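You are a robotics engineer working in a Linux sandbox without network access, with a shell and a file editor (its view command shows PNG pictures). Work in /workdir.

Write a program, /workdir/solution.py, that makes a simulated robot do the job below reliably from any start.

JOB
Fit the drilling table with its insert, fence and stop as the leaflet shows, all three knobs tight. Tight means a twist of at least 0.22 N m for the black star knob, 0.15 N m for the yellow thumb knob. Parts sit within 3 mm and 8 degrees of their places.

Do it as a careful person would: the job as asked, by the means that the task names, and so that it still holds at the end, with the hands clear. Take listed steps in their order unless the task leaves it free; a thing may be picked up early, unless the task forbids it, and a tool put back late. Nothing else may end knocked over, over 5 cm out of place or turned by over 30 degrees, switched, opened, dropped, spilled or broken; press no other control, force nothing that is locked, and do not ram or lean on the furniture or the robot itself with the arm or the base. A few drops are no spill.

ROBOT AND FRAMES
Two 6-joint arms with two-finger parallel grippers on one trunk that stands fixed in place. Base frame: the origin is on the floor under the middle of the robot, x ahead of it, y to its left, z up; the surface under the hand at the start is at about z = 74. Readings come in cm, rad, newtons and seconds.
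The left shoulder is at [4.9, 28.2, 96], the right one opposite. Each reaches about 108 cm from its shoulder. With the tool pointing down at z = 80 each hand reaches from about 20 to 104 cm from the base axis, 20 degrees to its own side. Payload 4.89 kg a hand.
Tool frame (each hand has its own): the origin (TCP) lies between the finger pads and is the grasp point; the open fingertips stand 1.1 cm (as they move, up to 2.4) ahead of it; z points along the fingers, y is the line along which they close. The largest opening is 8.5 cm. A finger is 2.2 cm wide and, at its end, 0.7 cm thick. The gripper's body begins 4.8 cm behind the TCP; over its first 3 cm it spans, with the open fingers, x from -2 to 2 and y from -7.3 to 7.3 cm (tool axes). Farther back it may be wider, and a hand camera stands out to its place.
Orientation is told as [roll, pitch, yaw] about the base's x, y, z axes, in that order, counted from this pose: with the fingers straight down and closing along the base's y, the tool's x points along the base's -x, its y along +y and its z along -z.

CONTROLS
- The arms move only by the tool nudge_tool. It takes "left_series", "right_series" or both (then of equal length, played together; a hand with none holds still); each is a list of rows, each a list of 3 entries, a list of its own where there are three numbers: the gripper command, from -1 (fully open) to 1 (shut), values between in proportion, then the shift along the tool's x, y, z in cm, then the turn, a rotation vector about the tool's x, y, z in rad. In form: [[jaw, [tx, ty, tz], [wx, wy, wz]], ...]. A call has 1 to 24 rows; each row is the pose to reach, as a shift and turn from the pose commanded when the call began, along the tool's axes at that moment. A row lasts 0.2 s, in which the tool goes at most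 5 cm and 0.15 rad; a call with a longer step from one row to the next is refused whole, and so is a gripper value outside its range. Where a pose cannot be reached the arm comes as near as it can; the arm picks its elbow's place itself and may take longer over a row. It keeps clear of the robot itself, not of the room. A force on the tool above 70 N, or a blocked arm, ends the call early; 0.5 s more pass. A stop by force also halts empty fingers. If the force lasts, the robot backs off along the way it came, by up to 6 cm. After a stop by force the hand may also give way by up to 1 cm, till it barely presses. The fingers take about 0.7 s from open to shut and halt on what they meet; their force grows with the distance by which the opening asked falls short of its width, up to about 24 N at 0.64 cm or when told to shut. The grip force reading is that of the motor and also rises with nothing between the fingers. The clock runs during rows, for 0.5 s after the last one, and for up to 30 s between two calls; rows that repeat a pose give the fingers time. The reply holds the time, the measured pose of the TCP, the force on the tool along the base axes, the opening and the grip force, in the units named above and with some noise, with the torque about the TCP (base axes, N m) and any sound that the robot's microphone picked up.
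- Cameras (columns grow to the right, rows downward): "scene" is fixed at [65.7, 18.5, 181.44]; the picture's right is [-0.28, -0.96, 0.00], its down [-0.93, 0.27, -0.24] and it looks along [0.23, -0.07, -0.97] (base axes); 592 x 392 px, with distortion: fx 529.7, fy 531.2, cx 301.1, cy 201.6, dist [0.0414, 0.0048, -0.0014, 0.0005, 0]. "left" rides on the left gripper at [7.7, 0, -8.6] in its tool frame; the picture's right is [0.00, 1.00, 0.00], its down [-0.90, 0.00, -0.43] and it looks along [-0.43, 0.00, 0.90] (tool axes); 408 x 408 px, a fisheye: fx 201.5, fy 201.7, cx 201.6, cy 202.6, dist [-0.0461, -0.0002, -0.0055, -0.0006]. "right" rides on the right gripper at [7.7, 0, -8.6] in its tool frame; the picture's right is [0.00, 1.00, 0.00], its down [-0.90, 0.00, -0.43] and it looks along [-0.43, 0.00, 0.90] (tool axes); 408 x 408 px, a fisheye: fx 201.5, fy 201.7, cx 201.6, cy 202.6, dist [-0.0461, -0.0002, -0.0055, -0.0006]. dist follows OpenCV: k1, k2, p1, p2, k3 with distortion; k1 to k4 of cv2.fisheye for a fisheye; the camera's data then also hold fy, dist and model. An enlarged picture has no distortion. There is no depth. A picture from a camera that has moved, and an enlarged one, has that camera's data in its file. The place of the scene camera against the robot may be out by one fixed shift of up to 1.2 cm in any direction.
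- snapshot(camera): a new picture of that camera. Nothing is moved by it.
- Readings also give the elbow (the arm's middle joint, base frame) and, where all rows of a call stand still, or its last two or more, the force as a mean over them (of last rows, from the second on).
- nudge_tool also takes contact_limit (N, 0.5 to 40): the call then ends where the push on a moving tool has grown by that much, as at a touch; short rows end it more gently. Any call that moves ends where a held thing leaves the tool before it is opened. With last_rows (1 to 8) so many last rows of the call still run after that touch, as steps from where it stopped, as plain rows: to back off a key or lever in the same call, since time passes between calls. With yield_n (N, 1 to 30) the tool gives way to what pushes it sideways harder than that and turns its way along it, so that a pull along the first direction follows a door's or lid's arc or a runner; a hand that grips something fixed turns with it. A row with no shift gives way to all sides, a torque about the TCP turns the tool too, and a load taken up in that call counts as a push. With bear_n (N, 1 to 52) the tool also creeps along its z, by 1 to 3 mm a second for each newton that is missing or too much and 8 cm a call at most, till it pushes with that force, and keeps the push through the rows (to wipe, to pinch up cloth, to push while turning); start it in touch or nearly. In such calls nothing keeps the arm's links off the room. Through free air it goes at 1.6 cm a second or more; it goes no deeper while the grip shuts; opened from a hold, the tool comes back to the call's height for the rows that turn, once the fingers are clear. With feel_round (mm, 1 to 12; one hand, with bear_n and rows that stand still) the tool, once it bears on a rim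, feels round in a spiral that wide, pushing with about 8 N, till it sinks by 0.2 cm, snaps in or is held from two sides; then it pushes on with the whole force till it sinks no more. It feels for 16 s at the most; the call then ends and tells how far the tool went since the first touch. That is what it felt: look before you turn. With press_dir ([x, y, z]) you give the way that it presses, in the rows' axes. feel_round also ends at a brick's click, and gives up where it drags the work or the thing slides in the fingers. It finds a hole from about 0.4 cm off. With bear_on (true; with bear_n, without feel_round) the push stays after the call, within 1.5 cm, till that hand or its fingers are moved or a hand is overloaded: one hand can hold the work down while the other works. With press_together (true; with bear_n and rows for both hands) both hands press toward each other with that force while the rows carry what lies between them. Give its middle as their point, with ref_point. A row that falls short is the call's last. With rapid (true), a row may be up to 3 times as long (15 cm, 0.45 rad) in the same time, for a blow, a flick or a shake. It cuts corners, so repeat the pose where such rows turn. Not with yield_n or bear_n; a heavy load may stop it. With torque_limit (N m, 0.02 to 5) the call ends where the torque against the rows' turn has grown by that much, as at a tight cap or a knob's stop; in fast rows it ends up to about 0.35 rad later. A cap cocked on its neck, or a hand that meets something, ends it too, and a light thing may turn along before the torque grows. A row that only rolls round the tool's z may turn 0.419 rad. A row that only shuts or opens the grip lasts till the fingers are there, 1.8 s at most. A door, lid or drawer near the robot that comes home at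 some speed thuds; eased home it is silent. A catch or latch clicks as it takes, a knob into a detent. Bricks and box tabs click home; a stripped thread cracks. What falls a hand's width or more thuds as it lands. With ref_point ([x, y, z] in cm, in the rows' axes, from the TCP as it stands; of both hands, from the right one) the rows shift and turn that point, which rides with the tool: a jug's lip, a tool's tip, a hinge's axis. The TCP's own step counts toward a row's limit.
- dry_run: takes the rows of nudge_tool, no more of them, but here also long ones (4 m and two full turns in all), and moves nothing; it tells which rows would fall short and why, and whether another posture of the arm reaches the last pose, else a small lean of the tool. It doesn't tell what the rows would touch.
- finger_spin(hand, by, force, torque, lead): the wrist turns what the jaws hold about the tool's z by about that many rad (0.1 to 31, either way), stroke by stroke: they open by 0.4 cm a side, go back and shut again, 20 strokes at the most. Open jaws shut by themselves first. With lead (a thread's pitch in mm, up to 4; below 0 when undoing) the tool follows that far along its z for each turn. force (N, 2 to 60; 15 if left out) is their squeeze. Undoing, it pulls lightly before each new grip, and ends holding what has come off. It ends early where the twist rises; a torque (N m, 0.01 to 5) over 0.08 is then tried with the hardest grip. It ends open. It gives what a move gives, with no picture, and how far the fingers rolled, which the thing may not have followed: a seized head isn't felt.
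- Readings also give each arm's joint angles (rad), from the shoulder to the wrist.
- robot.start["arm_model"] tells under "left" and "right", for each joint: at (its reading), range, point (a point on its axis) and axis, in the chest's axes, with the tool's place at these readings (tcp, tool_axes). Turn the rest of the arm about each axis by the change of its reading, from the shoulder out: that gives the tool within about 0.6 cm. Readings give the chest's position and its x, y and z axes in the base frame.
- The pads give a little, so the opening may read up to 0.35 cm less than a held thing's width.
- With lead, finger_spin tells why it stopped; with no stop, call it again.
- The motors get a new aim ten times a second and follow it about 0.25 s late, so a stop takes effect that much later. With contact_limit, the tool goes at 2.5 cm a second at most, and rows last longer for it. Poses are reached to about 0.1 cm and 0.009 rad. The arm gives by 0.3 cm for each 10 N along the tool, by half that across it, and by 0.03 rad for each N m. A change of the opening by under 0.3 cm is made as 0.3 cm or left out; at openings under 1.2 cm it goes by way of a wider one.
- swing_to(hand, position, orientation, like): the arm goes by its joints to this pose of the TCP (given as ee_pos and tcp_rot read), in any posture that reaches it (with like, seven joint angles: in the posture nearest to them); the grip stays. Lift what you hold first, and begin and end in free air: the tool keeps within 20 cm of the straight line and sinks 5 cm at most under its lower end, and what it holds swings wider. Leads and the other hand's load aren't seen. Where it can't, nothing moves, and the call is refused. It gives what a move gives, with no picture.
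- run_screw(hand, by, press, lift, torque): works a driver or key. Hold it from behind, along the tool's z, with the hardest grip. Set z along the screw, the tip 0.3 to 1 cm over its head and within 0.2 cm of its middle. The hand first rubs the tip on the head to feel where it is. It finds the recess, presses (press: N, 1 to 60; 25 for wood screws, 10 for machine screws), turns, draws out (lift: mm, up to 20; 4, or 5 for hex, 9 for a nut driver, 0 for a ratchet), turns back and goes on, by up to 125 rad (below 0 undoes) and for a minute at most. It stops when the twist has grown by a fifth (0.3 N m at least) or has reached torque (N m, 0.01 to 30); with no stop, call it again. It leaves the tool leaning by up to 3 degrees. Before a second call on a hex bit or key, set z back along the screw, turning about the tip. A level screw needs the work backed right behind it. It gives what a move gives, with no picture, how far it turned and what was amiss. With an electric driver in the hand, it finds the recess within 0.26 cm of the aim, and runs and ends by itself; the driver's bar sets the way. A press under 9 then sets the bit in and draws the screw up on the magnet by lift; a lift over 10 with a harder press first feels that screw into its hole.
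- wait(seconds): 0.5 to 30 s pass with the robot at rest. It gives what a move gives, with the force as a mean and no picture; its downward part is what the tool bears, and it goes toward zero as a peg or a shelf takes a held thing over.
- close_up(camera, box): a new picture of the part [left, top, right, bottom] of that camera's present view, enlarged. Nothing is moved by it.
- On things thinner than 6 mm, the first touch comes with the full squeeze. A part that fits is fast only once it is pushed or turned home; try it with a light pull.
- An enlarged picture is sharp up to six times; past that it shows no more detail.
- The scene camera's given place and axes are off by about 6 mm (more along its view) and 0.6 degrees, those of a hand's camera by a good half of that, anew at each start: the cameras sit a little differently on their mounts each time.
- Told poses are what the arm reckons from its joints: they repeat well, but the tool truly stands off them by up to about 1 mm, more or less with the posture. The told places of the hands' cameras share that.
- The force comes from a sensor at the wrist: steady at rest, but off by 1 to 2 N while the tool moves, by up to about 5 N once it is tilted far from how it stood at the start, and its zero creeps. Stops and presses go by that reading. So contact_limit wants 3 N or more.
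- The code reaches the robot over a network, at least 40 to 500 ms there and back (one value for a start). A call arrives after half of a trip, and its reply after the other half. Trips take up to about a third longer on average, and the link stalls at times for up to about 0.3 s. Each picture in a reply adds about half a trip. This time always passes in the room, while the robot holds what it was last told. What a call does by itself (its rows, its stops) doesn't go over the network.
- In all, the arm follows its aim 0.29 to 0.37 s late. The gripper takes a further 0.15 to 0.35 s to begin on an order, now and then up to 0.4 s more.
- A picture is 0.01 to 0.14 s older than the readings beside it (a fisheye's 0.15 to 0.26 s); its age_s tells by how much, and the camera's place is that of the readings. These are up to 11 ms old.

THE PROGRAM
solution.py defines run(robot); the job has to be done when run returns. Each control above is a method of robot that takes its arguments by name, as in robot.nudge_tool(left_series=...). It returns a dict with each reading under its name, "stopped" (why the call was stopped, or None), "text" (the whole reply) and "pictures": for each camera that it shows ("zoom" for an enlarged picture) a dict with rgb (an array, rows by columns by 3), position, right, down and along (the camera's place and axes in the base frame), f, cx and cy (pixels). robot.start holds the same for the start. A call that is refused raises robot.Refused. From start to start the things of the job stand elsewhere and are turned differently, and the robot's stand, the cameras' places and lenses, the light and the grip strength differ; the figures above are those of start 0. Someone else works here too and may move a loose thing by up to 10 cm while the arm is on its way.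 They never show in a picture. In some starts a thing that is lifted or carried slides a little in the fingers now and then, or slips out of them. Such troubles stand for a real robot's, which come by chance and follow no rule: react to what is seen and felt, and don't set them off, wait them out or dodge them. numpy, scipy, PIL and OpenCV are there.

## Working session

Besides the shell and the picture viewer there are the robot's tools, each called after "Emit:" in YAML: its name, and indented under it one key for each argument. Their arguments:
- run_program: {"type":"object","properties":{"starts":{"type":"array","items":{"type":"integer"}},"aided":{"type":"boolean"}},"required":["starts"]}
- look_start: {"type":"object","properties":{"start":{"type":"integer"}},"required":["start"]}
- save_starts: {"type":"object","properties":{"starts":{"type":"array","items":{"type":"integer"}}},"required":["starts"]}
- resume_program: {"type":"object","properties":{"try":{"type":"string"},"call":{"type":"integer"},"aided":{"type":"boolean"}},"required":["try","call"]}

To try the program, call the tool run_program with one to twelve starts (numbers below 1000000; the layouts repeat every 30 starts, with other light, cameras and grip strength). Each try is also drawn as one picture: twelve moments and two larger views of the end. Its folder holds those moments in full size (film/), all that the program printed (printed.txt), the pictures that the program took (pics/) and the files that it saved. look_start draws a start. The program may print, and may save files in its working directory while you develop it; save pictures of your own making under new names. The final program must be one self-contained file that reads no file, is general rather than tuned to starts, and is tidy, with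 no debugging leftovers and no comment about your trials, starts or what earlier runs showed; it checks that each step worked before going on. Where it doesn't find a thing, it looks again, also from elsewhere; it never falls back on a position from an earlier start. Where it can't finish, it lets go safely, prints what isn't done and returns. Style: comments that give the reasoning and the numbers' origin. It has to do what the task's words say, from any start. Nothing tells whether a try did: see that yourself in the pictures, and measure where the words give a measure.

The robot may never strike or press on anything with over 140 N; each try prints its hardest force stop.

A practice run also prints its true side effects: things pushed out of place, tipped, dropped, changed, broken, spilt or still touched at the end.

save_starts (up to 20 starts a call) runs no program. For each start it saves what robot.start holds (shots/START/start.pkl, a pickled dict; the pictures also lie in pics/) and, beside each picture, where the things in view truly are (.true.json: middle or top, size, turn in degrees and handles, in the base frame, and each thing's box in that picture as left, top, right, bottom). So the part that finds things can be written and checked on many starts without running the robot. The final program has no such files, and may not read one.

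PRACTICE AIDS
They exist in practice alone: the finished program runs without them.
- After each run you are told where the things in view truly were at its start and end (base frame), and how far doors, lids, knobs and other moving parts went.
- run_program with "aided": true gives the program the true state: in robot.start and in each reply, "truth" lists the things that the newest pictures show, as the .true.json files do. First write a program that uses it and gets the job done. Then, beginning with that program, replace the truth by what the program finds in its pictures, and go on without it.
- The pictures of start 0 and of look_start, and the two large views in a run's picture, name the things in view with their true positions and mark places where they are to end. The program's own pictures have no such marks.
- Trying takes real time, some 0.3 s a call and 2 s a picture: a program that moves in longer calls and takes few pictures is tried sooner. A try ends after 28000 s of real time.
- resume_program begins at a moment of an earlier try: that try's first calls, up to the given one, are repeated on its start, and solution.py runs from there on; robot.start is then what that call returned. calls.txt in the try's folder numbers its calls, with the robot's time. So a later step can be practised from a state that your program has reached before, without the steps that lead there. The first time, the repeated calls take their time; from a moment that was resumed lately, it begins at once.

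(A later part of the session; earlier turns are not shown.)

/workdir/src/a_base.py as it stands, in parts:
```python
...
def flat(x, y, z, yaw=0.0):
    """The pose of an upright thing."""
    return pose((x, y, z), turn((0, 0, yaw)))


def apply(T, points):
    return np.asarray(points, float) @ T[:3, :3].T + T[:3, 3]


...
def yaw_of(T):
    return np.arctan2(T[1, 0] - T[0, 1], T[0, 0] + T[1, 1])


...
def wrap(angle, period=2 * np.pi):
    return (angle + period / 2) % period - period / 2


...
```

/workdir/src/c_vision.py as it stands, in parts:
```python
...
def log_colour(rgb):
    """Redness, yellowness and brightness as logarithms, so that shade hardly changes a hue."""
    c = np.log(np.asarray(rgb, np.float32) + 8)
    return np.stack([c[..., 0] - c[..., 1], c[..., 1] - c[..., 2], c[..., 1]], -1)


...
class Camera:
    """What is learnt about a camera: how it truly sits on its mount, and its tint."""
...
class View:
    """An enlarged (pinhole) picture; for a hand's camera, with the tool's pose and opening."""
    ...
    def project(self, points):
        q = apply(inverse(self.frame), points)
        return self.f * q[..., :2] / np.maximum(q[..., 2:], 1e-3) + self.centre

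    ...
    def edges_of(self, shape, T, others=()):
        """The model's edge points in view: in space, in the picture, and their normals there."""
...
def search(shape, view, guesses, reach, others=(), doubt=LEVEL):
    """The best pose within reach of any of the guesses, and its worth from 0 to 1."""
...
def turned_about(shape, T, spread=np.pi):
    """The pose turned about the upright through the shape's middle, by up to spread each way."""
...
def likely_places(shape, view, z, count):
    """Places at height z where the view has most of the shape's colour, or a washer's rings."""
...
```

```bash
cd /workdir && cat src/c_vision.py && cat dev/lib0.py
```

```text
# ----------------------------------------------------------------------------------- vision

def fingertip_reach(gap):
    """How far the fingertips stand ahead of the TCP: they swing on links 5.75 cm long, from
    1.1 cm when open to 2.4 cm when shut."""
    return np.sqrt(5.75 ** 2 - (gap / 2 - 0.56) ** 2) - 3.31


def log_colour(rgb):
    """Redness, yellowness and brightness as logarithms, so that shade hardly changes a hue."""
    c = np.log(np.asarray(rgb, np.float32) + 8)
    return np.stack([c[..., 0] - c[..., 1], c[..., 1] - c[..., 2], c[..., 1]], -1)


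# Colours are taken against the grey bench as the same camera sees it. Lit faces read (red,
# yellow): table 0.1, 0.05; insert 0.3, 0.3; fence 0.45, 0.3; stop 0.7, 0.25; thumb knob 0.1, 0.45;
# the blue boards -0.15, -0.15. Shaded faces read up to twice that.
COLOURS = {
    'pale': lambda r, y, v: (v > 0.1) & (r > -0.02) & (r < 0.25),
    'brown': lambda r, y, v: (r > 0.17) & (r < 0.6) & (y > 0.6 * r),
    'wood': lambda r, y, v: (r > 0.22) & (r < 0.9) & (y > 0.35 * r),
    'red': lambda r, y, v: (r > 0.42) & (y < 0.55 * r),
    'yellow': lambda r, y, v: (y > 0.22) & (r < 0.5 * y),
    'black': lambda r, y, v: (v < -0.4) & (abs(r) < 0.18) & (abs(y) < 0.25) & (r + y > -0.22),
    'steel': lambda r, y, v: (v > -0.7) & (abs(r) < 0.16) & (abs(y) < 0.2),
}


class Camera:
    """What is learnt about a camera: how it truly sits on its mount, and its tint."""

    def __init__(self, name):
        self.name, self.mount, self.grey = name, np.eye(4), np.zeros(3)


class View:
    """An enlarged (pinhole) picture; for a hand's camera, with the tool's pose and opening."""

    def __init__(self, picture, camera, tool=None, gap=None):
        self.camera, self.tool, self.gap = camera, tool, gap
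        axes = np.array([picture['right'], picture['down'], picture['along']]).T
        self.told = pose(picture['position'], Rotation.from_matrix(axes).as_matrix())
        self.f, self.centre = picture['f'], np.array([picture['cx'], picture['cy']])
        self.image = cv2.GaussianBlur(picture['rgb'].astype(np.float32), (0, 0), 0.8)
        self.size = np.array(self.image.shape[1::-1])

    @property
    def frame(self):
        return self.told @ self.camera.mount

    def project(self, points):
        q = apply(inverse(self.frame), points)
        return self.f * q[..., :2] / np.maximum(q[..., 2:], 1e-3) + self.centre

    def on_plane(self, pixels, z):
        """Where the sight lines through pixels meet the height z."""
        frame = self.frame
        rays = np.insert((np.asarray(pixels) - self.centre) / self.f, 2, 1, axis=-1) @ frame[:3, :3].T
        return frame[:3, 3] + rays * (z - frame[2, 3]) / np.minimum(rays[..., 2:], -1e-3)

    def scale(self, point):
        """Pixels to the cm at a point."""
        return self.f / max(apply(inverse(self.frame), point)[2], 1.0)

    def mask(self, colour):
        tint = log_colour(self.image) - self.camera.grey
        return COLOURS[colour](*np.moveaxis(tint, -1, 0))

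    def shows(self, points, others=()):
        """Which points are in the picture, hidden neither by the gripper nor by others."""
        pixels, eye = self.project(points), self.frame[:3, 3]
        seen = ((pixels > 3) & (pixels < self.size - 4)).all(1)
        for shape, T in others:
            seen &= ~shape.hides(apply(inverse(T), points), apply(inverse(T), eye), -0.08)
        if self.tool is not None:
            local, eye = apply(inverse(self.tool), points), apply(inverse(self.tool), eye)
            inner, tip = self.gap / 2 - 0.08, fingertip_reach(self.gap)
            # Pad, its holder and the linkage: half width, thickness, start behind the tip.
            for half, thick, back in ((1.2, 0.9, -0.1), (1.2, 1.7, 1.0), (2.0, 7.0, 3.8)):
                for side in (1, -1):
                    y = sorted((side * inner, side * (inner + thick)))
                    seen &= ~behind_box(local, eye, (-half, y[0], -9), (half, y[1], tip - back), 0)
            seen &= ~behind_box(local, eye, (-3.8, -5, -14), (3.8, 5, -6.5), 0)
        return seen

    def edges_of(self, shape, T, others=()):
        """The model's edge points in view: in space, in the picture, and their normals there."""
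        points, directions = shape.seen_from(apply(inverse(T), self.frame[:3, 3]))
        points, ahead = apply(T, points), apply(T, points + 0.01 * directions)
        seen = self.shows(points, others)
        pixels = self.project(points[seen])
        along = unit(self.project(ahead[seen]) - pixels)
        return points[seen], pixels, along[:, ::-1] * (1, -1)

    def nearest_edges(self, pixels, normals, reach):
        """How far along each normal the likeliest edge lies, and whether there is one."""
        steps = np.arange(-reach - 0.5, reach + 0.51, 0.5)
        probes = pixels[:, None] + steps[:, None] * normals[:, None]
        aside = normals[:, None, ::-1] * (1, -1)
        profile = sum(cv2.remap(self.image, (probes + k * aside).astype(np.float32), None,
                                cv2.INTER_CUBIC, borderMode=cv2.BORDER_REPLICATE)
                      for k in (-1.5, 0, 1.5)) / 3
        slope, steps = norm(profile[:, 2:] - profile[:, :-2], axis=2), steps[1:-1]
        before, here, after = slope[:, :-2], slope[:, 1:-1], slope[:, 2:]
        # Grain makes slopes up to about 3 grey levels a pixel; above 25 an edge is beyond doubt.
        peaks = np.where((here >= before) & (here >= after) & (here > 4), np.minimum(here, 25), 0)
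        best = (peaks * np.exp(-(steps[1:-1] / reach) ** 2)).argmax(1)
        a, b, c, peak = (m[np.arange(len(best)), best] for m in (before, here, after, peaks))
        return steps[1:-1][best] + 0.25 * (a - c) / np.minimum(a - 2 * b + c, -1e-6), peak > 0


# How far a fit may stray from its first guess: x, y, z, then the turns about these axes.
LEVEL = (1, 1, 1e-3, 1e-4, 1e-4, 0.3)          # upright, at a known height
UPRIGHT = (1, 1, 1, 1e-4, 1e-4, 0.3)
FREE = (1, 1, 1, 0.3, 0.3, 0.3)
MOUNT_DOUBT = (0.4, 0.4, 0.6, 0.007, 0.007, 0.007)      # as the cameras' data sheet gives it


def refine(shape, T, views, doubt=LEVEL, reach=0.3, others=(), calibrate=False):
    """Move the pose until the model's edges lie on the pictures' (robust least squares, with a
    search that narrows from reach cm to two pixels). With calibrate, the camera's mount is
    solved for too. Returns the pose and the share of the edges in view that were matched."""
    stiffness = 1 / np.r_[doubt, MOUNT_DOUBT if calibrate else [1e-6] * 6] ** 2
    moved, camera, matched = np.zeros(12), views[0].camera, []
    if not shape.period:
        stiffness[5] = 1e8
    for share in (1, 1, 0.6, 0.6, 0.35, 0.2, 0.1, 0.1):
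        normal, gradient, matched = np.diag(stiffness), -stiffness * moved, []
        pivot = apply(T, shape.middle)
        for view in views:
            points, pixels, normals = view.edges_of(shape, T, others)
            if len(points) < 4:
                continue
            scale = view.scale(pivot)
            span = max(2.5, share * reach * scale, 0.05 * scale)
            offsets, found = view.nearest_edges(pixels, normals, span)
            matched.append(found & (abs(offsets) < 0.8 + 0.025 * scale))
            q = apply(inverse(view.frame), points)
            in_camera = view.f / q[:, 2:] * np.c_[normals, -(normals * q[:, :2]).sum(1) / q[:, 2]]
            in_base = in_camera @ view.frame[:3, :3].T
            J = np.c_[in_base, np.cross(points - pivot, in_base), -in_camera, -np.cross(q, in_camera)]
            # Neighbouring points err together, so each counts as no better than two pixels.
            weights = found / (1 + (offsets / (0.3 * span)) ** 2) / 2.0 ** 2
            normal += J.T @ (weights[:, None] * J)
            gradient += J.T @ (weights * offsets)
        step = np.linalg.solve(normal, gradient)
        moved += step
        T = pose(pivot + step[:3], turn(step[3:6])) @ pose(-pivot) @ T
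        if calibrate:
            camera.mount = camera.mount @ pose(step[6:9], turn(step[9:]))
    matched = np.concatenate(matched) if matched else []
    return T, np.sum(matched) / max(len(matched), 30)


def colour_share(shape, T, view, others=()):
    """The share of the thing's outline in the picture that has its colour."""
    core = apply(T, shape.core)
    x, y = view.project(core[view.shows(core, others)]).round().astype(int).T
    return view.mask(shape.colour)[y, x].sum() / max(len(x), 8)


class Matcher:
    """Coarse search for a shape in a view, shrunk so that the shape is about 70 pixels across."""

    BINS = 8

    def __init__(self, shape, view, near):
        self.shape, self.view = shape, view
        self.shrink = min(1.0, 35 / (view.scale(near) * min(shape.radius, 8)))
        small = cv2.resize(view.image, None, fx=self.shrink, fy=self.shrink, interpolation=cv2.INTER_AREA)
        dx, dy = (cv2.Sobel(small, cv2.CV_32F, k, 1 - k, scale=1 / 8) for k in (1, 0))
        whole = np.sqrt((dx ** 2 + dy ** 2).sum(2))
        self.layers = []
        for a in np.arange(self.BINS) * np.pi / self.BINS:
            slope = norm(dx * np.cos(a) + dy * np.sin(a), axis=2)
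            edge = np.minimum(whole / 12, 1) * (slope / (whole + 1e-3)) ** 4
            self.layers.append(cv2.GaussianBlur(edge.astype(np.float32), (0, 0), 0.9))
        self.layers.append(cv2.resize(view.mask(shape.colour).astype(np.float32), small.shape[1::-1],
                                      interpolation=cv2.INTER_AREA))

    def slide(self, T, reach, others=()):
        """The best score of the pose moved level by up to reach cm, and that moved pose."""
        shape, view = self.shape, self.view
        _, pixels, normals = view.edges_of(shape, T, others)
        core = apply(T, shape.core)
        core = view.project(core[view.shows(core, others)])
        if len(pixels) < 15 or len(core) < 4:
            return 0.0, T
        every = 1 + len(pixels) // 120
        pixels, normals = pixels[::every], normals[::every]
        bins = np.round(np.arctan2(normals[:, 1], normals[:, 0]) / np.pi * self.BINS).astype(int) % self.BINS
        middle = apply(T, shape.middle)
        n = int(reach * view.scale(middle) * self.shrink) + 1
        scores = []
        for spots, layers in ((pixels, bins), (core, [self.BINS] * len(core))):
            scores.append(sum(cv2.getRectSubPix(self.layers[k], (2 * n + 1,) * 2, tuple(spot))
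                              for spot, k in zip((spots + 0.5) * self.shrink - 0.5, layers)) / len(spots))
        score = scores[0] * (0.3 + scores[1])
        best = np.array(np.unravel_index(score.argmax(), score.shape))[::-1]
        there = view.on_plane(view.project(middle) + (best - n) / self.shrink, middle[2])
        return score.max(), shifted(T, there - middle)


def search(shape, view, guesses, reach, others=(), doubt=LEVEL):
    """The best pose within reach of any of the guesses, and its worth from 0 to 1."""
    matcher = Matcher(shape, view, guesses[0][:3, 3])
    ranked = sorted((matcher.slide(T, reach, others) for T in guesses), key=lambda r: -r[0])
    results = []
    for _, T in ranked[:3]:
        T = matcher.slide(T, 0.3 * reach, others)[1]     # the perspective has changed with the place
        T, matched = refine(shape, T, [view], doubt, 0.12 * min(shape.radius, 6), others)
        results.append((T, matched * min(1.0, colour_share(shape, T, view, others) / 0.6)))
    return max(results, key=lambda r: r[1])


def turned_about(shape, T, spread=np.pi):
    """The pose turned about the upright through the shape's middle, by up to spread each way."""
    if not shape.period:
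        return [T]
    spread = min(spread, shape.period / 2 if tilt_of(T) < 0.1 else np.pi)
    step = 0.07 if shape.radius > 8 else 0.17
    middle = apply(T, shape.middle)
    angles = np.linspace(-spread, spread, 2 * int(np.ceil(spread / step)) + 1)
    return [flat(*middle, a) @ pose(-middle) @ T for a in angles]


def likely_places(shape, view, z, count):
    """Places at height z where the view has most of the shape's colour, or a washer's rings."""
    middle = view.on_plane(view.size / 2, z)
    if shape is WASHER:
        matcher = Matcher(shape, view, middle)
        points, directions = ring(*middle, 1.2, 40)
        pixels = view.project(points)
        normals = (view.project(points + 0.01 * directions) - pixels)[:, ::-1] * (1, -1)
        bins = np.round(np.arctan2(normals[:, 1], normals[:, 0]) / np.pi * matcher.BINS).astype(int)
        size, shrink = matcher.layers[0].shape[::-1], matcher.shrink
        density = sum(cv2.getRectSubPix(matcher.layers[k % matcher.BINS], size, tuple(spot * shrink - 0.5))
                      for spot, k in zip(pixels, bins)) / max(len(bins), 1)
        density = cv2.resize(density, tuple(view.size))
    else:
        density = cv2.GaussianBlur(view.mask(shape.colour).astype(np.float32), (0, 0),
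                                   0.3 * shape.radius * view.scale(middle))
    places = []
    while len(places) < count and density.max() > 0.15:
        y, x = np.unravel_index(density.argmax(), density.shape)
        places.append(view.on_plane((x, y), z))
        cv2.circle(density, (int(x), int(y)), int(0.7 * shape.radius * view.scale(places[-1])) + 1, 0, -1)
    return places
import numpy as np, time, pickle
from scipy.spatial.transform import Rotation as Rot
R0=np.diag([-1.,1,-1])
def rpy2R(r): return Rot.from_euler('xyz',r).as_matrix()@R0
def R2rpy(R): return Rot.from_matrix(R@R0).as_euler('xyz')
def down(yaw,lean=0,leandir=0):
    ax=np.array([np.sin(leandir),-np.cos(leandir),0])
    return Rot.from_rotvec(ax*lean).as_matrix()@rpy2R([0,0,yaw])
class Bot:
    def __init__(s,robot):
        s.r=robot; s.last=robot.start; s.jaw={'left':-1,'right':-1}
    def pose(s,h):
        return np.array(s.last[h+'_ee_pos'],float), rpy2R(s.last[h+'_tcp_rot'])
    def rows(s,h,p,R,jaw,step=4.0,astep=0.13):
        p0,Rc=s.pose(h)
        d=Rc.T@(np.array(p)-p0); w=Rot.from_matrix(Rc.T@R).as_rotvec()
        n=int(max(1,np.ceil(np.linalg.norm(d)/step),np.ceil(np.linalg.norm(w)/astep)))
        return [[jaw,list(map(float,d*k/n)),list(map(float,w*k/n))] for k in range(1,n+1)]
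    def go(s,h,p,R=None,jaw=None,step=4.0,**kw):
        if R is None: R=s.pose(h)[1]
        if jaw is not None: s.jaw[h]=jaw
        while True:
            rows=s.rows(h,p,R,s.jaw[h],step)
            s.last=s.r.nudge_tool(**{h+'_series':rows[:24]},**kw)
            if len(rows)<=24 or s.last['stopped']: break
        s.show(h,p)
        return s.last
    def show(s,h,p=None):
        l=s.last
        print('t',l['t'],h,'aim',None if p is None else np.round(p,2),'at',l[h+'_ee_pos'],l[h+'_tcp_rot'],'F',l[h+'_force'],'T',l[h+'_ft_torque'],'gap',l[h+'_finger_gap'],l[h+'_grip_force'],'stop',l['stopped'],list(l.get('pictures',{})))
    def grip(s,h,jaw):
        s.jaw[h]=jaw
        s.last=s.r.nudge_tool(**{h+'_series':[[jaw,[0,0,0],[0,0,0]]]})
        s.show(h); return s.last
    def dry(s,h,p,R):
        p0,Rc=s.pose(h)
        d=Rc.T@(np.array(p)-p0); w=Rot.from_matrix(Rc.T@R).as_rotvec()
        r=s.r.dry_run(**{h+'_series':[[s.jaw[h],list(map(float,d)),list(map(float,w))]]})
        print('dry',h,p,r['text']); return r
    def cam(s,h):
        p,R=s.pose(h)
        c=p+R@np.array([7.7,0,-8.6])
        A=np.array([[0,1,0],[-0.9027,0,-0.4303],[-0.4303,0,0.9027]])@R.T
        return c,A
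    def zoom(s,h,P,rad):
        c,A=s.cam(h); q=A@(np.array(P)-c)
        d=np.linalg.norm(q); th=np.arccos(q[2]/d); thd=th*(1-0.0461*th**2)
        uv=np.array([201.6,202.6])+201.5*thd*q[:2]/max(1e-9,np.linalg.norm(q[:2]))
        r=201.5*np.arctan(rad/d)
        box=[int(max(0,uv[0]-r)),int(max(0,uv[1]-r)),int(min(408,uv[0]+r)),int(min(408,uv[1]+r))]
        out=s.r.close_up(camera=h,box=box)['pictures']['zoom']
        out['tcp']=s.pose(h); out['hand']=h; out['gap']=s.last[h+'_finger_gap']; out['q']=s.last[h+'_joint angles']
        s.shots=getattr(s,'shots',[])+[out]
        return out
    def settle(s,h):
        s.last=s.r.nudge_tool(**{h+'_series':[[s.jaw[h],[0,0,0],[0,0,0]]]*2})
    def aim(s,h,P,dist,yaw,lean=0.0,off=0.0):
        """camera looks at P from dist, tool pitched by lean about its y"""
        R=down(yaw)@Rot.from_rotvec([0,lean,0]).as_matrix()
        al=R@Rot.from_rotvec([0,off,0]).as_matrix()@np.array([-0.4303,0,0.9027])
        p=np.array(P)-dist*al-R@np.array([7.7,0,-8.6])
        s.go(h,p,R); s.settle(h)
```

```bash
cd /workdir && cat dev/e7.py dev/mont.py && ls runs/011_start3 runs/011_start3/pics && python3 -c "
import pickle
d=pickle.load(open('runs/011_start3/shots.pkl','rb'))
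for t in d['truth']: print(t)
print(d.keys())
"
```

```text
def run(robot):
    b=Bot(robot)
    b.go('left',[52,48,102],down(0)); b.go('right',[52,-48,102],down(0))
    s=robot.snapshot(camera='scene'); p=s['pictures']['scene']; out={'scene':p,'truth':s['truth'],'tiles':[]}
    A=np.array([p['right'],p['down'],p['along']])
    for c in ((91,40),(88,8),(92,-23)):
        P=np.array([[c[0]+i*14,c[1]+j*19,76] for i in(1,-1) for j in(1,-1)]); q=(P-p['position'])@A.T; u=q[:,:2]/q[:,2:]*p['f']+[p['cx'],p['cy']]
        lo=np.clip(u.min(0),0,[592,392]);hi=np.clip(u.max(0),0,[592,392])
        r=robot.close_up(camera='scene',box=[int(v) for v in (*lo,*hi)]); out['tiles'].append(r['pictures']['zoom'])
    b.go('left',[87,41,92],down(0)); b.settle('left'); b.zoom('left',[92,41,76],15)
    b.go('left',[82,8,92],down(0)); b.settle('left'); b.zoom('left',[87,8,76],16)
    b.go('right',[86,-22,92],down(0)); b.settle('right'); b.zoom('right',[93,-22,76],14)
    out['hand']=b.shots; out['start']=robot.start['pictures']
    pickle.dump(out,open('shots.pkl','wb'))
import sys,glob
from PIL import Image, ImageDraw
out,cols,scale=sys.argv[1],int(sys.argv[2]),float(sys.argv[3])
fs=sys.argv[4:]
ims=[Image.open(f).convert('RGB') for f in fs]
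ims=[im.resize((int(im.width*scale),int(im.height*scale)),Image.LANCZOS) for im in ims]
w=max(i.width for i in ims);h=max(i.height for i in ims)
W=Image.new('RGB',(w*cols,h*((len(ims)+cols-1)//cols)))
for i,(im,f) in enumerate(zip(ims,fs)):
    ImageDraw.Draw(im).text((3,3),f.split('/')[-1],fill=(255,0,255))
    W.paste(im,((i%cols)*w,(i//cols)*h))
W.save(out)
runs/011_start3:
calls.txt
film
film.png
pics
printed.txt
shots.pkl
solution.py

runs/011_start3/pics:
000_left.json
000_left.png
000_right.json
000_right.png
000_scene.json
000_scene.png
003_scene.json
003_scene.png
004_zoom.json
004_zoom.png
005_zoom.json
005_zoom.png
006_zoom.json
006_zoom.png
009_zoom.json
009_zoom.png
013_zoom.json
013_zoom.png
017_zoom.json
017_zoom.png
{'name': 'drilling table', 'centre': [85.0, 7.8, 76.7], 'size': [27.0, 19.0, 5.5], 'yaw': -93.0, 'tilt': 0, 'foot_top_z': [74.0, 79.5]}
{'name': 'drilling insert', 'centre': [86.2, 31.7, 75.6], 'size': [5.0, 5.0, 1.4], 'yaw': -86.0, 'tilt': 0, 'foot_top_z': [74.9, 76.3]}
{'name': 'drilling fence', 'centre': [93.6, 39.2, 78.1], 'size': [25.0, 6.3, 6.4], 'yaw': -86.0, 'tilt': 0, 'foot_top_z': [74.9, 81.3]}
{'name': 'fence stop', 'centre': [85.5, 45.7, 77.5], 'size': [3.4, 4.4, 5.2], 'yaw': -86.0, 'tilt': 0, 'foot_top_z': [74.9, 80.1]}
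{'name': 'fence washer', 'centre': [89.5, -12.5, 75.8], 'size': [2.4, 2.4, 0.3], 'yaw': -90.0, 'tilt': 0, 'foot_top_z': [75.7, 76.0]}
{'name': 'fence washer', 'centre': [96.5, -12.5, 75.8], 'size': [2.4, 2.4, 0.3], 'yaw': -90.0, 'tilt': 0, 'foot_top_z': [75.7, 76.0]}
{'name': 'black star knob', 'centre': [96.5, -20.5, 76.9], 'size': [4.1, 3.8, 4.1], 'yaw': -90.0, 'tilt': 0, 'foot_top_z': [74.9, 79.0]}
{'name': 'black star knob', 'centre': [90.5, -26.0, 76.9], 'size': [4.1, 3.8, 4.1], 'yaw': -90.0, 'tilt': 0, 'foot_top_z': [74.9, 79.0]}
{'name': 'yellow thumb knob', 'centre': [96.5, -32.0, 76.3], 'size': [2.9, 2.7, 2.8], 'yaw': -90.0, 'tilt': 0, 'foot_top_z': [74.9, 77.7]}
dict_keys(['scene', 'truth', 'tiles', 'hand', 'start'])
```

View /workdir/start0/pics/000_scene.png

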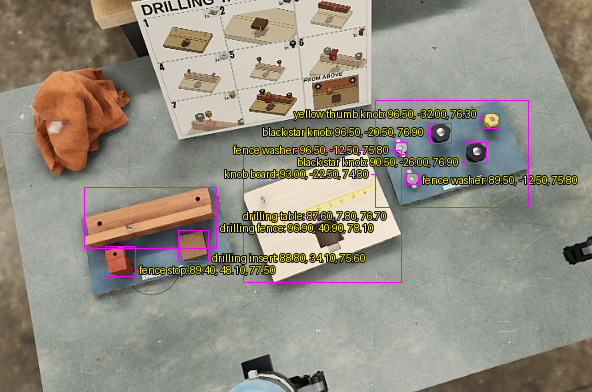

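```bash
cd /workdir && cat dev/e5.py dev/e6.py && head -c 2500 runs/009_start0/printed.txt; echo; head -c 2000 runs/010_start0/printed.txt
```

```text
def run(robot):
    b=Bot(robot)
    h='right'
    b.go('left',[55,50,100],down(0))
    cmd=list(b.pose(h))
    def path(poses,jaw=-1):
        rows=[[jaw,list(map(float,cmd[1].T@(p-cmd[0]))),list(map(float,Rot.from_matrix(cmd[1].T@R).as_rotvec()))] for p,R in poses]
        b.last=robot.nudge_tool(right_series=rows); cmd[:]=poses[-1]
        p,R=b.pose(h)
        return np.round(p-cmd[0],2),np.round(Rot.from_matrix(R@cmd[1].T).as_rotvec(),3)
    def line(p,R):
        n=int(max(1,np.ceil(np.linalg.norm(p-cmd[0])/4),np.ceil(Rot.from_matrix(cmd[1].T@R).magnitude()/.13)))
        w=Rot.from_matrix(cmd[1].T@R).as_rotvec()
        return [(cmd[0]+(p-cmd[0])*k/n,cmd[1]@Rot.from_rotvec(w*k/n).as_matrix()) for k in range(1,n+1)]
    rng=np.random.default_rng(0)
    for base in ([76,8,86.],[90,-20,84]):
        print('long',*path(line(np.array(base,float),down(0))))
        for mode in ('plain','z','z+yaw','z+yaw big','z+pitch'):
            for k in range(4):
                p=base+rng.normal(0,.1,3); R=Rot.from_rotvec(rng.normal(0,.004,3)).as_matrix()@down(0)
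                pre={'plain':[], 'z':[(p+[0,0,.4],R)], 'z+yaw':[(p+[0,0,.4],R@Rot.from_rotvec([0,0,.025]).as_matrix())],'z+yaw big':[(p+[0,0,.8],R@Rot.from_rotvec([0,0,.05]).as_matrix())], 'z+pitch':[(p+[0,0,.4],R@Rot.from_rotvec([0,.025,0]).as_matrix())]}[mode]
                print(mode,*path(pre+[(p,R)]))
        p,R=cmd
        print('down',*path([(p+[0,0,-1],R)]))
        print('down',*path([(p+[0,0,-2],R)]))
        print('down',*path([(p+[0,0,-2-.1*k],R) for k in range(1,6)]))
        print('hold',*path([tuple(cmd)]))
def run(robot):
    b=Bot(robot)
    h='right'
    b.go('left',[55,50,100],down(0))
    cmd=list(b.pose(h))
    def path(poses,jaw=-1):
        rows=[[jaw,list(map(float,cmd[1].T@(p-cmd[0]))),list(map(float,Rot.from_matrix(cmd[1].T@R).as_rotvec()))] for p,R in poses]
        b.last=robot.nudge_tool(right_series=rows); cmd[:]=poses[-1]
        p,R=b.pose(h)
        return np.round(p-cmd[0],2),np.round(Rot.from_matrix(R@cmd[1].T).as_rotvec(),3)
    def line(p,R):
        n=int(max(1,np.ceil(np.linalg.norm(p-cmd[0])/4),np.ceil(Rot.from_matrix(cmd[1].T@R).magnitude()/.13)))
        w=Rot.from_matrix(cmd[1].T@R).as_rotvec()
        return [(cmd[0]+(p-cmd[0])*k/n,cmd[1]@Rot.from_rotvec(w*k/n).as_matrix()) for k in range(1,n+1)]

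    p0=np.array([76,8,86.])
    print('long',*path(line(p0,down(0))))
    rng=np.random.default_rng(1)
    for name,kick,hold in (('0.3',[.3,.15,.3],0),('0.6',[.6,.3,.6],0),('1.5',[1.5,.7,1.5],0),('0.6 hold',[.6,.3,.6],2),('-0.6',[-.6,-.3,.6],0),('x only',[.6,0,0],0),('y only',[0,.6,0],0)):
        print(name)
        for k in range(7):
            p=p0+(rng.normal(0,.1,3) if k>2 else 0)
            e=path([(p+kick,down(0))]*(1+hold)+[(p,down(0))]); print('  ',k,*e)
t 2.1 left aim [ 55  50 100] at [54.95, 50.04, 100.03] [-0.004, -0.002, 0.0] F [0.5, -0.4, -0.3] T [0.07, 0.07, 0.02] gap 8.52 0.0 stop None []
long [-0.1   0.   -0.02] [-0.002  0.001  0.   ]
x with jog
   1 [-0.03 -0.03 -0.04] [0.001 0.    0.   ] [0.463, 1.033, 0.0, 0.735, 1.768, 1.569, 0.463]
   2 [-0.05 -0.02 -0.03] [0.001 0.    0.   ] [0.463, 1.033, 0.0, 0.735, 1.768, 1.569, 0.463]
   3 [-0.07 -0.02 -0.03] [0.001 0.    0.   ] [0.463, 1.033, 0.0, 0.735, 1.768, 1.569, 0.463]
   4 [ 0.02 -0.07 -0.01] [0.001 0.    0.   ] [0.463, 1.035, 0.0, 0.73, 1.765, 1.569, 0.463]
   5 [ 0.03  0.02 -0.08] [0.001 0.    0.   ] [0.463, 1.037, 0.0, 0.726, 1.763, 1.569, 0.463]
   6 [ 0.01  0.01 -0.04] [0.001 0.    0.   ] [0.463, 1.037, 0.0, 0.726, 1.763, 1.569, 0.463]
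   5 [ 0.03  0.01 -0.05] [0.001 0.    0.   ] [0.463, 1.037, 0.0, 0.726, 1.763, 1.569, 0.463]
   4 [ 0.06  0.01 -0.09] [0.001 0.    0.   ] [0.463, 1.037, 0.0, 0.726, 1.763, 1.569, 0.463]
   3 [-0.03  0.03 -0.03] [0.001 0.    0.   ] [0.464, 1.035, 0.0, 0.73, 1.765, 1.569, 0.464]
   2 [-0.02  0.04 -0.04] [0.001 0.    0.   ] [0.464, 1.035, 0.0, 0.73, 1.765, 1.569, 0.464]
   1 [ 0.01  0.04 -0.08] [0.001 0.    0.   ] [0.464, 1.035, 0.0, 0.731, 1.766, 1.569, 0.464]
   0 [ 0.01 -0.04 -0.09] [0.001 0.    0.   ] [0.463, 1.033, 0.0, 0.735, 1.768, 1.569, 0.463]
y with jog
   1 [ 0.03 -0.04 -0.01] [0.001 0.    0.   ] [0.463, 1.033, 0.0, 0.733, 1.766, 1.569, 0.463]
   2 [ 0.03  0.01 -0.04] [0.001 0.    0.   ] [0.464, 1.035, 0.0, 0.73, 1.765, 1.569, 0.464]
   3 [-0.05  0.01 -0.07] [0.001 0.    0.   ] [0.464, 1.033, 0.0, 0.733, 1.768, 1.569, 0.464]
   4 [-0.05 -0.01 -0.02] [0.001 0.    0.   ] [0.464, 1.033, 0.0, 0.733, 1.766, 1.569, 0.464]
   5 [-0.04 -0.03 -0.05] [0.001 0.    0.   ] [0.464, 1.033, 0.0, 0.733, 1.766, 1.569, 0.464]
   6 [-0.04 -0.06 -0.06] [0.001 0.    0.   ] [0.464, 1.033, 0.0, 0.733, 1.766, 1.569, 0.464]
   5 [-0.04 -0.04 -0.08] [0.001 0.    0.   ] [0.464, 1.033, 0.0, 0.733, 1.766, 1.569, 0.464]
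   4 [-0.04 -0.02 -0.08] [0.001 0.    0.   ] [0.464, 1.033, 0.0, 0.733, 1.766, 1.569, 0.464]
   3 [-0.04  0.   -0.08] [0.001 0.    0.   ] [0.464, 1.033, 0.0, 0.733, 1.766, 1.569, 0.464]
   2 [-0.04  0.02 -0.07] [0.001 0.    0.   ] [0.464, 1.033, 0.0, 0.733, 1.766, 1.569, 0.464]
   1 [-0.04  0.04 -0.07] [0.001 0.    0.   ] [0.464, 1.033, 0.0, 0.733, 1.766, 1.569, 0.464]
   0 [-0.02 -0.04 -0.02] [0.001 0.    0.   ] [0.463, 1.031, 0.0, 0.735, 1.768, 1.569, 0.463]
yaw with jog
   1 [-0.01 -0.06 -0.06] [ 0.001  0.    -0.00
t 2.1 left aim [ 55  50 100] at [54.92, 50.04, 99.97] [-0.004, -0.002, 0.0] F [0.6, -0.1, -0.1] T [0.02, 0.08, -0.01] gap 8.52 0.0 stop None []
long [-0.03  0.04 -0.06] [-0.002  0.001  0.   ]
0.3
   0 [ 0.   -0.01 -0.05] [0.002 0.    0.   ]
   1 [ 0.04 -0.01 -0.05] [0.002 0.    0.   ]
   2 [ 0.02 -0.02 -0.03] [0.002 0.    0.   ]
   3 [ 0.01 -0.   -0.03] [0.002 0.    0.   ]
   4 [-0.02  0.04 -0.06] [0.002 0.    0.   ]
   5 [-0.03  0.02 -0.06] [0.002 0.    0.   ]
   6 [-0.01 -0.04 -0.02] [0.002 0.    0.   ]
0.6
   0 [-0.08 -0.05 -0.08] [0.002 0.    0.   ]
   1 [-0.05 -0.05 -0.04] [0.002 0.    0.   ]
   2 [-0.05 -0.08 -0.03] [0.002 0.    0.   ]
   3 [ 0.01 -0.07 -0.02] [0.002 0.    0.   ]
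   4 [-0.08 -0.02 -0.08] [0.002 0.    0.   ]
   5 [-0.05 -0.   -0.01] [0.002 0.    0.   ]
   6 [-0.06 -0.02 -0.02] [0.002 0.    0.   ]
1.5
   0 [ 0.    0.   -0.05] [0.002 0.    0.   ]
   1 [-0.06 -0.03  0.  ] [0.002 0.    0.   ]
   2 [-0.03  0.02 -0.05] [0.002 0.    0.   ]
   3 [-0.03 -0.02  0.01] [ 0.002 -0.002  0.   ]
   4 [ 0.04 -0.03 -0.08] [0.002 0.    0.   ]
   5 [-0.02  0.   -0.04] [0.002 0.    0.   ]
   6 [ 0.01 -0.05 -0.03] [0.002 0.    0.   ]
0.6 hold
   0 [-0.03 -0.02 -0.04] [0.002 0.    0.   ]
   1 [-0.03 -0.03 -0.1 ] [0.002 0.    0.   ]
   2 [-0.03 -0.02 -0.12] [0.002 0.    0.   ]
   3 [-0.04 -0.02 -0.02] [0.002 0.    0.   ]
   4 [-0.05  0.03 -0.02] [0.002 0.    0.   ]
   5 [-0.02  0.   -0.03] [0.002 0.    0.   ]
   6 [ 0.   -0.01 -0.1 ] [0.002 0.    0.   ]
-0.6
   0 [-0.03 -0.03 -0.05] [0.002 0.    0.   ]
   1 [-0.03 -0.01 -0.09] [0.002 0.    0.   ]
   2 [-0.06  0.    0.01] [0.002 0.    0.   ]
   3 [-0.01  0.01 -0.03] [0.002 0.    0.   ]
   4 [-0.04 -0.01 -0.07] [0.002 0.    0.   ]
   5 [-0.01  0.03 -0.04] [0.002 0.    0.   ]
   6 [-0.01 -0.01 -0.05] [0.002 0.    0.   ]
x only
   0 [ 0.02  0.04 -0.05] [0.002 0.    0.   ]
   1 [-0.02 -0.01 -0.09] [0.002 0.    0.   ]
   2 [-0.01 -0.01 -0.06] [0.002 0.    0.   ]
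   3 [ 0.   -0.01 -0.06] [0.002 0.    0.   ]
   4 [-0.01  0.03
```

```bash
cd /workdir && cat > dev/load.py <<'EOF'
import pickle, time, sys, glob
src=''.join(open(f).read() for f in sorted(glob.glob('/workdir/src/*.py')))
exec(compile(src,'src','exec'))
R0=np.diag([-1.,1,-1])
NAMES={'drilling table':TABLE,'drilling insert':INSERT,'drilling fence':FENCE,'fence stop':STOP,'fence washer':WASHER,'black star knob':STAR,'yellow thumb knob':THUMB}
def truth_pose(t):
    s=NAMES[t['name']]; yaw=np.radians(t['yaw']+90); x,y,_=t['centre']; z0,z1=t['foot_top_z']
    off={'fence':-2.26,'stop':1.135}.get(s.name,0)
    z=z0+2.5 if s is TABLE else z0
    if s in (STAR,THUMB): yaw+=np.pi/2
    return s,flat(x+off*np.cos(yaw),y+off*np.sin(yaw),z,yaw)
def draw(view,items,scale=1):
    im=cv2.resize(np.clip(view.image,0,255).astype(np.uint8),None,fx=scale,fy=scale,interpolation=cv2.INTER_CUBIC)
    for s,T in items:
        _,px,_=view.edges_of(s,T)
        for u in px: cv2.circle(im,tuple(np.round((u+.5)*scale-.5).astype(int)),0 if scale<2 else 1,(0,255,0),-1)
    return im
def save(name,ims,cols):
    h=max(i.shape[0] for i in ims);w=max(i.shape[1] for i in ims)
    W=np.zeros((h*((len(ims)+cols-1)//cols),w*cols,3),np.uint8)
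    for k,i in enumerate(ims): W[k//cols*h:k//cols*h+i.shape[0],k%cols*w:k%cols*w+i.shape[1]]=i
    cv2.imwrite(name,W[...,::-1])
EOF
cat > dev/t1.py <<'EOF'
exec(open('/workdir/dev/load.py').read())
ims=[]
for st in (3,5,8,12,16,17):
    d=pickle.load(open(f'runs/011_start{st}/shots.pkl','rb'))
    cam=Camera('scene')
    full=View(d['scene'],cam)
    g=np.array([[x,y,74] for x in range(50,76,3) for y in range(-30,40,3)]); u=full.project(g).round().astype(int)
    ok=((u>=0)&(u<full.size)).all(1); cam.grey=np.median(log_colour(full.image[u[ok,1],u[ok,0]]),0)
    tiles=[View(t,cam) for t in d['tiles']]
    items=[[],[],[]]
    for t in d['truth']:
        if t['name'] not in NAMES: continue
        s,Tt=truth_pose(t)
        k=1 if s is TABLE else 0 if s in(FENCE,STOP,INSERT) else 2
        v=tiles[k]; t0=time.time()
        zmid=apply(Tt,s.middle)[2]
        res=[]
        for p in likely_places(s,v,zmid,4):
            T0=flat(*(p-s.middle))
            res.append(search(s,v,turned_about(s,T0),0.5*s.radius))
        res.sort(key=lambda r:-r[1])
        print(st,s.name,'%.1fs'%(time.time()-t0),' | '.join('%s %.2f w%.2f'%(np.round((T-Tt)[:2,3],1),wrap(yaw_of(T)-yaw_of(Tt),s.period or 1e-9),w) for T,w in res))
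        items[k]+=[(s,T) for T,w in res[:2 if s in(STAR,WASHER) else 1]]
    ims+=[draw(v,i) for v,i in zip(tiles,items)]
save('pics/t1.png',ims[:9],3); save('pics/t1b.png',ims[9:],3)
EOF
python3 dev/t1.py
```

```text
3 table 1.0s [0.4 0.4] -0.00 w0.86 | [0.4 0.4] -0.00 w0.86 | [-7.1  0.8] 3.14 w0.62 | [-7.1  0.8] 3.14 w0.62
3 insert 0.5s [0.6 0.3] -0.00 w0.96 | [ 7.6 14.9] -0.01 w0.50 | [10.6  1.1] 0.15 w0.38 | [8.1 6.2] 0.04 w0.37
3 fence 1.3s [0.6 0.3] -0.01 w0.94 | [0.6 0.3] -0.01 w0.93 | [ 0.9 -4.7] -0.01 w0.59 | [3.  0.5] 3.14 w0.36
3 stop 0.8s [0.6 0.2] -0.02 w0.92 | [0.6 0.2] -0.02 w0.92 | [0.6 0.2] -0.02 w0.92 | [-2.4 -1.3] -2.10 w0.49
3 washer 0.9s [0.4 0.5] 0.00 w0.98 | [7.3 0.5] 0.00 w0.94 | [5.7 0.6] 0.00 w0.63 | [  8.5 -18.9] 0.00 w0.45
3 washer 0.6s [-6.6  0.5] 0.00 w0.98 | [0.3 0.5] 0.00 w0.94 | [-1.3  0.6] 0.00 w0.63 | [  1.5 -18.9] 0.00 w0.45
3 star knob 0.7s [-5.7 -4.9] -0.01 w0.97 | [0.3 0.5] -0.01 w0.95 | [-5.5 13.5] 0.48 w0.30 | [-10.9  12.2] -0.01 w0.18
3 star knob 0.6s [0.3 0.6] -0.01 w0.97 | [6.3 6. ] -0.01 w0.95 | [ 0.5 19. ] 0.48 w0.30 | [-4.9 17.7] -0.01 w0.18
3 thumb knob 1.0s [0.2 0.7] -0.00 w0.96 | [0.2 0.7] -0.00 w0.96 | [-10.3  29.1] 0.45 w0.29 | [-10.3  29.1] 0.45 w0.29
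5 table 1.4s [-0.   0.1] -0.00 w0.99 | [-0.   0.1] -0.00 w0.99 | [34.8 -3.9] 3.12 w0.51 | [46.2 -9. ] 2.79 w0.18
5 insert 0.9s [0.1 0.1] -0.02 w0.98 | [8.4 3.4] 0.01 w0.52 | [10.  16.1] 0.04 w0.47 | [-5.5 40.1] 0.11 w0.29
5 fence 1.8s [0.2 0.1] -0.01 w1.00 | [0.2 0.1] -0.01 w1.00 | [-0.1 -2.1] -0.01 w0.73 | [-0.5 -5.4] -0.01 w0.60
5 stop 1.1s [0.2 0.1] -0.03 w0.96 | [0.2 0.1] -0.03 w0.96 | [0.4 0.1] 3.11 w0.60 | [-4.   0.6] 3.11 w0.57
5 washer 0.8s [7. 0.] 0.00 w0.98 | [-0.   0.1] -0.00 w0.97 | [-4.7 20.4] -0.00 w0.73 | [  8.1 -19.1] 0.00 w0.45
5 washer 0.9s [-0.  0.] 0.00 w0.98 | [-7.   0.1] -0.00 w0.97 | [-11.7  20.4] -0.00 w0.73 | [  1.1 -19.1] 0.00 w0.45
5 star knob 0.9s [  1.7 -38. ] -0.26 w0.01 | [ -1.5 -37.1] -0.39 w0.01 | [ 36.  -11.4] 0.26 w0.00 | [  1.9 -38. ] -0.00 w0.00
5 star knob 0.9s [  7.7 -32.5] -0.26 w0.01 | [  4.5 -31.6] -0.39 w0.01 | [42.  -5.9] 0.26 w0.00 | [  7.9 -32.5] -0.00 w0.00
5 thumb knob 0.9s [-0.2  0. ] -0.01 w0.92 | [-9.8 38.7] -0.47 w0.54 | [-10.2  48.6] -0.45 w0.50 | [-9.9 48.3] 0.03 w0.50
8 table 1.2s [ 1.  -0.3] 0.00 w0.81 | [ 1.  -0.3] 0.00 w0.80 | [ 1.  -0.3] 0.00 w0.80 | [ 1.  -0.3] 0.00 w0.80
8 insert 0.8s [ 0.8 -0.1] 0.01 w0.96 | [ 8.5 17.4] 0.00 w0.47 | [ 8.6 14.6] 0.00 w0.43 | [9.1 6.4] -0.00 w0.35
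8 fence 1.5s [ 0.8 -0.1] 0.00 w0.94 | [ 0.8 -0.1] 0.00 w0.94 | [ 1.5 -6. ] -0.12 w0.31 | [29.  16.7] -1.51 w0.17
8 stop 1.0s [ 0.7 -0.1] -0.00 w0.90 | [ 0.7 -0.1] -0.01 w0.90 | [ 0.7 -0.1] -0.00 w0.89 | [-3.6 -0.3] -3.14 w0.54
8 washer 0.8s [ 8.2 -1.3] -0.00 w0.97 | [ 1.1 -0.4] -0.00 w0.94 | [ 6.7 -0.9] -0.00 w0.55 | [  7.  -21.2] -0.00 w0.19
8 washer 0.8s [ 1.2 -0.5] -0.00 w0.97 | [-5.9  0.4] -0.00 w0.94 | [-0.3 -0.1] -0.00 w0.55 | [  0.  -20.4] -0.00 w0.19
8 star knob 0.8s [  6.2 -32. ] 0.37 w0.35 | [  2.7 -31.4] -0.36 w0.31 | [  3.1 -32.2] -0.48 w0.23 | [ -1.5 -32.1] -0.22 w0.23
8 star knob 0.7s [ 12.9 -27.3] 0.37 w0.35 | [  9.4 -26.7] -0.36 w0.31 | [  9.8 -27.5] -0.48 w0.23 | [  5.2 -27.4] -0.22 w0.23
8 thumb knob 0.9s [ 1.3 -0.6] 0.00 w0.97 | [-6.2 37.2] 0.21 w0.42 | [-6.1 34.7] 0.47 w0.35 | [-6.1 32. ] 0.14 w0.32
12 table 1.2s [-0.2  0.8] -0.01 w1.00 | [-0.2  0.8] -0.01 w1.00 | [33.6 14.3] -3.14 w0.87 | [33.6 15.2] -3.14 w0.83
12 insert 1.0s [ 5.  15.9] 0.00 w0.55 | [23.4 19.9] 0.53 w0.50 | [7.2 6.6] 0.03 w0.44 | [ 6.3 11.2] 0.16 w0.44
12 fence 1.3s [-0.1  0.7] -0.00 w0.99 | [-0.1  0.7] -0.00 w0.98 | [27.2 11.7] -2.29 w0.48 | [21.1 16.1] -3.11 w0.40
12 stop 1.5s [0.  0.7] 0.00 w0.87 | [0.  0.7] 0.01 w0.86 | [0.  0.7] 0.00 w0.85 | [-3.8 -0.7] -2.80 w0.55
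12 washer 0.8s [6.8 0.8] -0.00 w0.93 | [-0.2  0.9] -0.00 w0.93 | [27.6  3.7] 0.00 w0.39 | [  8.3 -20. ] 0.00 w0.20
12 washer 0.5s [-0.2  0.8] -0.00 w0.93 | [-7.2  0.9] -0.00 w0.93 | [20.6  3.7] 0.00 w0.39 | [  1.3 -20. ] 0.00 w0.20
12 star knob 0.8s [-6.2 -4.6] -0.00 w0.96 | [-0.3  0.9] -0.00 w0.96 | [-10.4 -30.3] 0.04 w0.39 | [ -3.4 -35.7] 0.13 w0.33
12 star knob 1.2s [-0.2  0.9] -0.00 w0.96 | [5.7 6.4] -0.00 w0.96 | [ -4.4 -24.8] 0.04 w0.39 | [  2.6 -30.2] 0.13 w0.33
12 thumb knob 0.9s [-0.3  0.9] -0.00 w0.96 | [-9.7 36.3] -0.38 w0.38 | [-9.7 41.1] 0.24 w0.37 | [-9.9 38.8] -0.02 w0.36
16 table 1.4s [-0.7  0.3] -0.00 w1.00 | [-0.7  0.3] -0.00 w1.00 | [-0.7  0.3] -0.00 w1.00 | [-4.8 -3.6] -1.57 w0.42
16 insert 0.9s [-0.6  0.3] -0.02 w0.94 | [13.2 14.3] -0.01 w0.43 | [11.5 14.8] -0.01 w0.37 | [ 3.4 36. ] 0.26 w0.37
16 fence 1.6s [-0.5  0.3] -0.01 w0.98 | [-0.5  0.3] -0.01 w0.98 | [-1.1 -1.9] -0.01 w0.67 | [-2.3 -6. ] -0.01 w0.56
16 stop 1.2s [-0.6  0.3] -0.02 w0.99 | [-0.6  0.3] -0.02 w0.98 | [-0.4  0.3] 3.12 w0.55 | [-4.7  1.5] 3.11 w0.55
16 washer 0.9s [ 6.3 -0.1] 0.00 w1.00 | [-0.7  0.2] 0.00 w0.99 | [4.7 0. ] 0.00 w0.64 | [  6.8 -19.5] 0.00 w0.35
16 washer 0.8s [-0.7  0.2] 0.00 w1.00 | [-7.7  0.5] 0.00 w0.99 | [-2.3  0.3] 0.00 w0.64 | [ -0.2 -19.2] 0.00 w0.35
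16 star knob 1.1s [13.4  6.2] -0.16 w0.72 | [12.   8.4] 0.47 w0.46 | [-22.7  22.2] -0.13 w0.45 | [-13.5 -31.4] -0.05 w0.18
16 star knob 0.8s [19.6 11.5] -0.16 w0.72 | [18.2 13.7] 0.47 w0.46 | [-16.5  27.5] -0.13 w0.45 | [ -7.3 -26.1] -0.05 w0.18
16 thumb knob 0.7s [-0.9  0.1] -0.02 w0.98 | [-9.2 38.4] -0.45 w0.46 | [-8.8 35.9] -0.04 w0.46 | [-9.  30.9] -0.03 w0.39
17 table 1.1s [-0.1 -1.2] -0.01 w0.99 | [-0.1 -1.2] -0.01 w0.99 | [ 32.7 -15.7] 3.10 w0.59 | [-3.8 -5.5] -1.58 w0.41
17 insert 0.8s [-0.1 -1.4] -0.01 w0.99 | [ 7.4 15.6] 0.00 w0.59 | [7.7 3.4] -0.04 w0.54 | [-4.2 37.9] -0.01 w0.35
17 fence 1.4s [-0.1 -1.4] -0.01 w0.83 | [-0.1 -1.4] -0.01 w0.83 | [ 0.  -5.3] -0.01 w0.58 | [ 0.4 -4.7] 3.10 w0.35
17 stop 1.0s [-0.1 -1.6] -0.02 w0.95 | [-0.1 -1.6] -0.02 w0.95 | [-0.1 -1.6] -0.02 w0.95 | [-0.  -1.6] -3.13 w0.60
17 washer 0.6s [-0.  -1.2] 0.00 w0.98 | [ 7.  -1.2] -0.00 w0.95 | [-3.2 18.5] 0.00 w0.66 | [  8.1 -20.7] -0.00 w0.33
17 washer 0.7s [-7.  -1.2] 0.00 w0.98 | [-0.  -1.2] -0.00 w0.95 | [-10.2  18.5] 0.00 w0.66 | [  1.1 -20.7] -0.00 w0.33
17 star knob 0.9s [ -7.6 -36.1] -0.50 w0.58 | [ -7.5 -37.4] 0.07 w0.52 | [ -9.1 -36.6] -0.46 w0.52 | [ -1.6 -34.5] -0.35 w0.45
17 star knob 0.9s [ -1.6 -30.6] -0.50 w0.58 | [ -1.5 -31.9] 0.07 w0.52 | [ -3.1 -31.1] -0.46 w0.52 | [  4.4 -29. ] -0.35 w0.45
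17 thumb knob 0.9s [-0.1 -1.2] -0.01 w0.98 | [-9.  44.2] -0.30 w0.46 | [-7.3 29.4] 0.05 w0.44 | [-7.5 32. ] 0.12 w0.43
```

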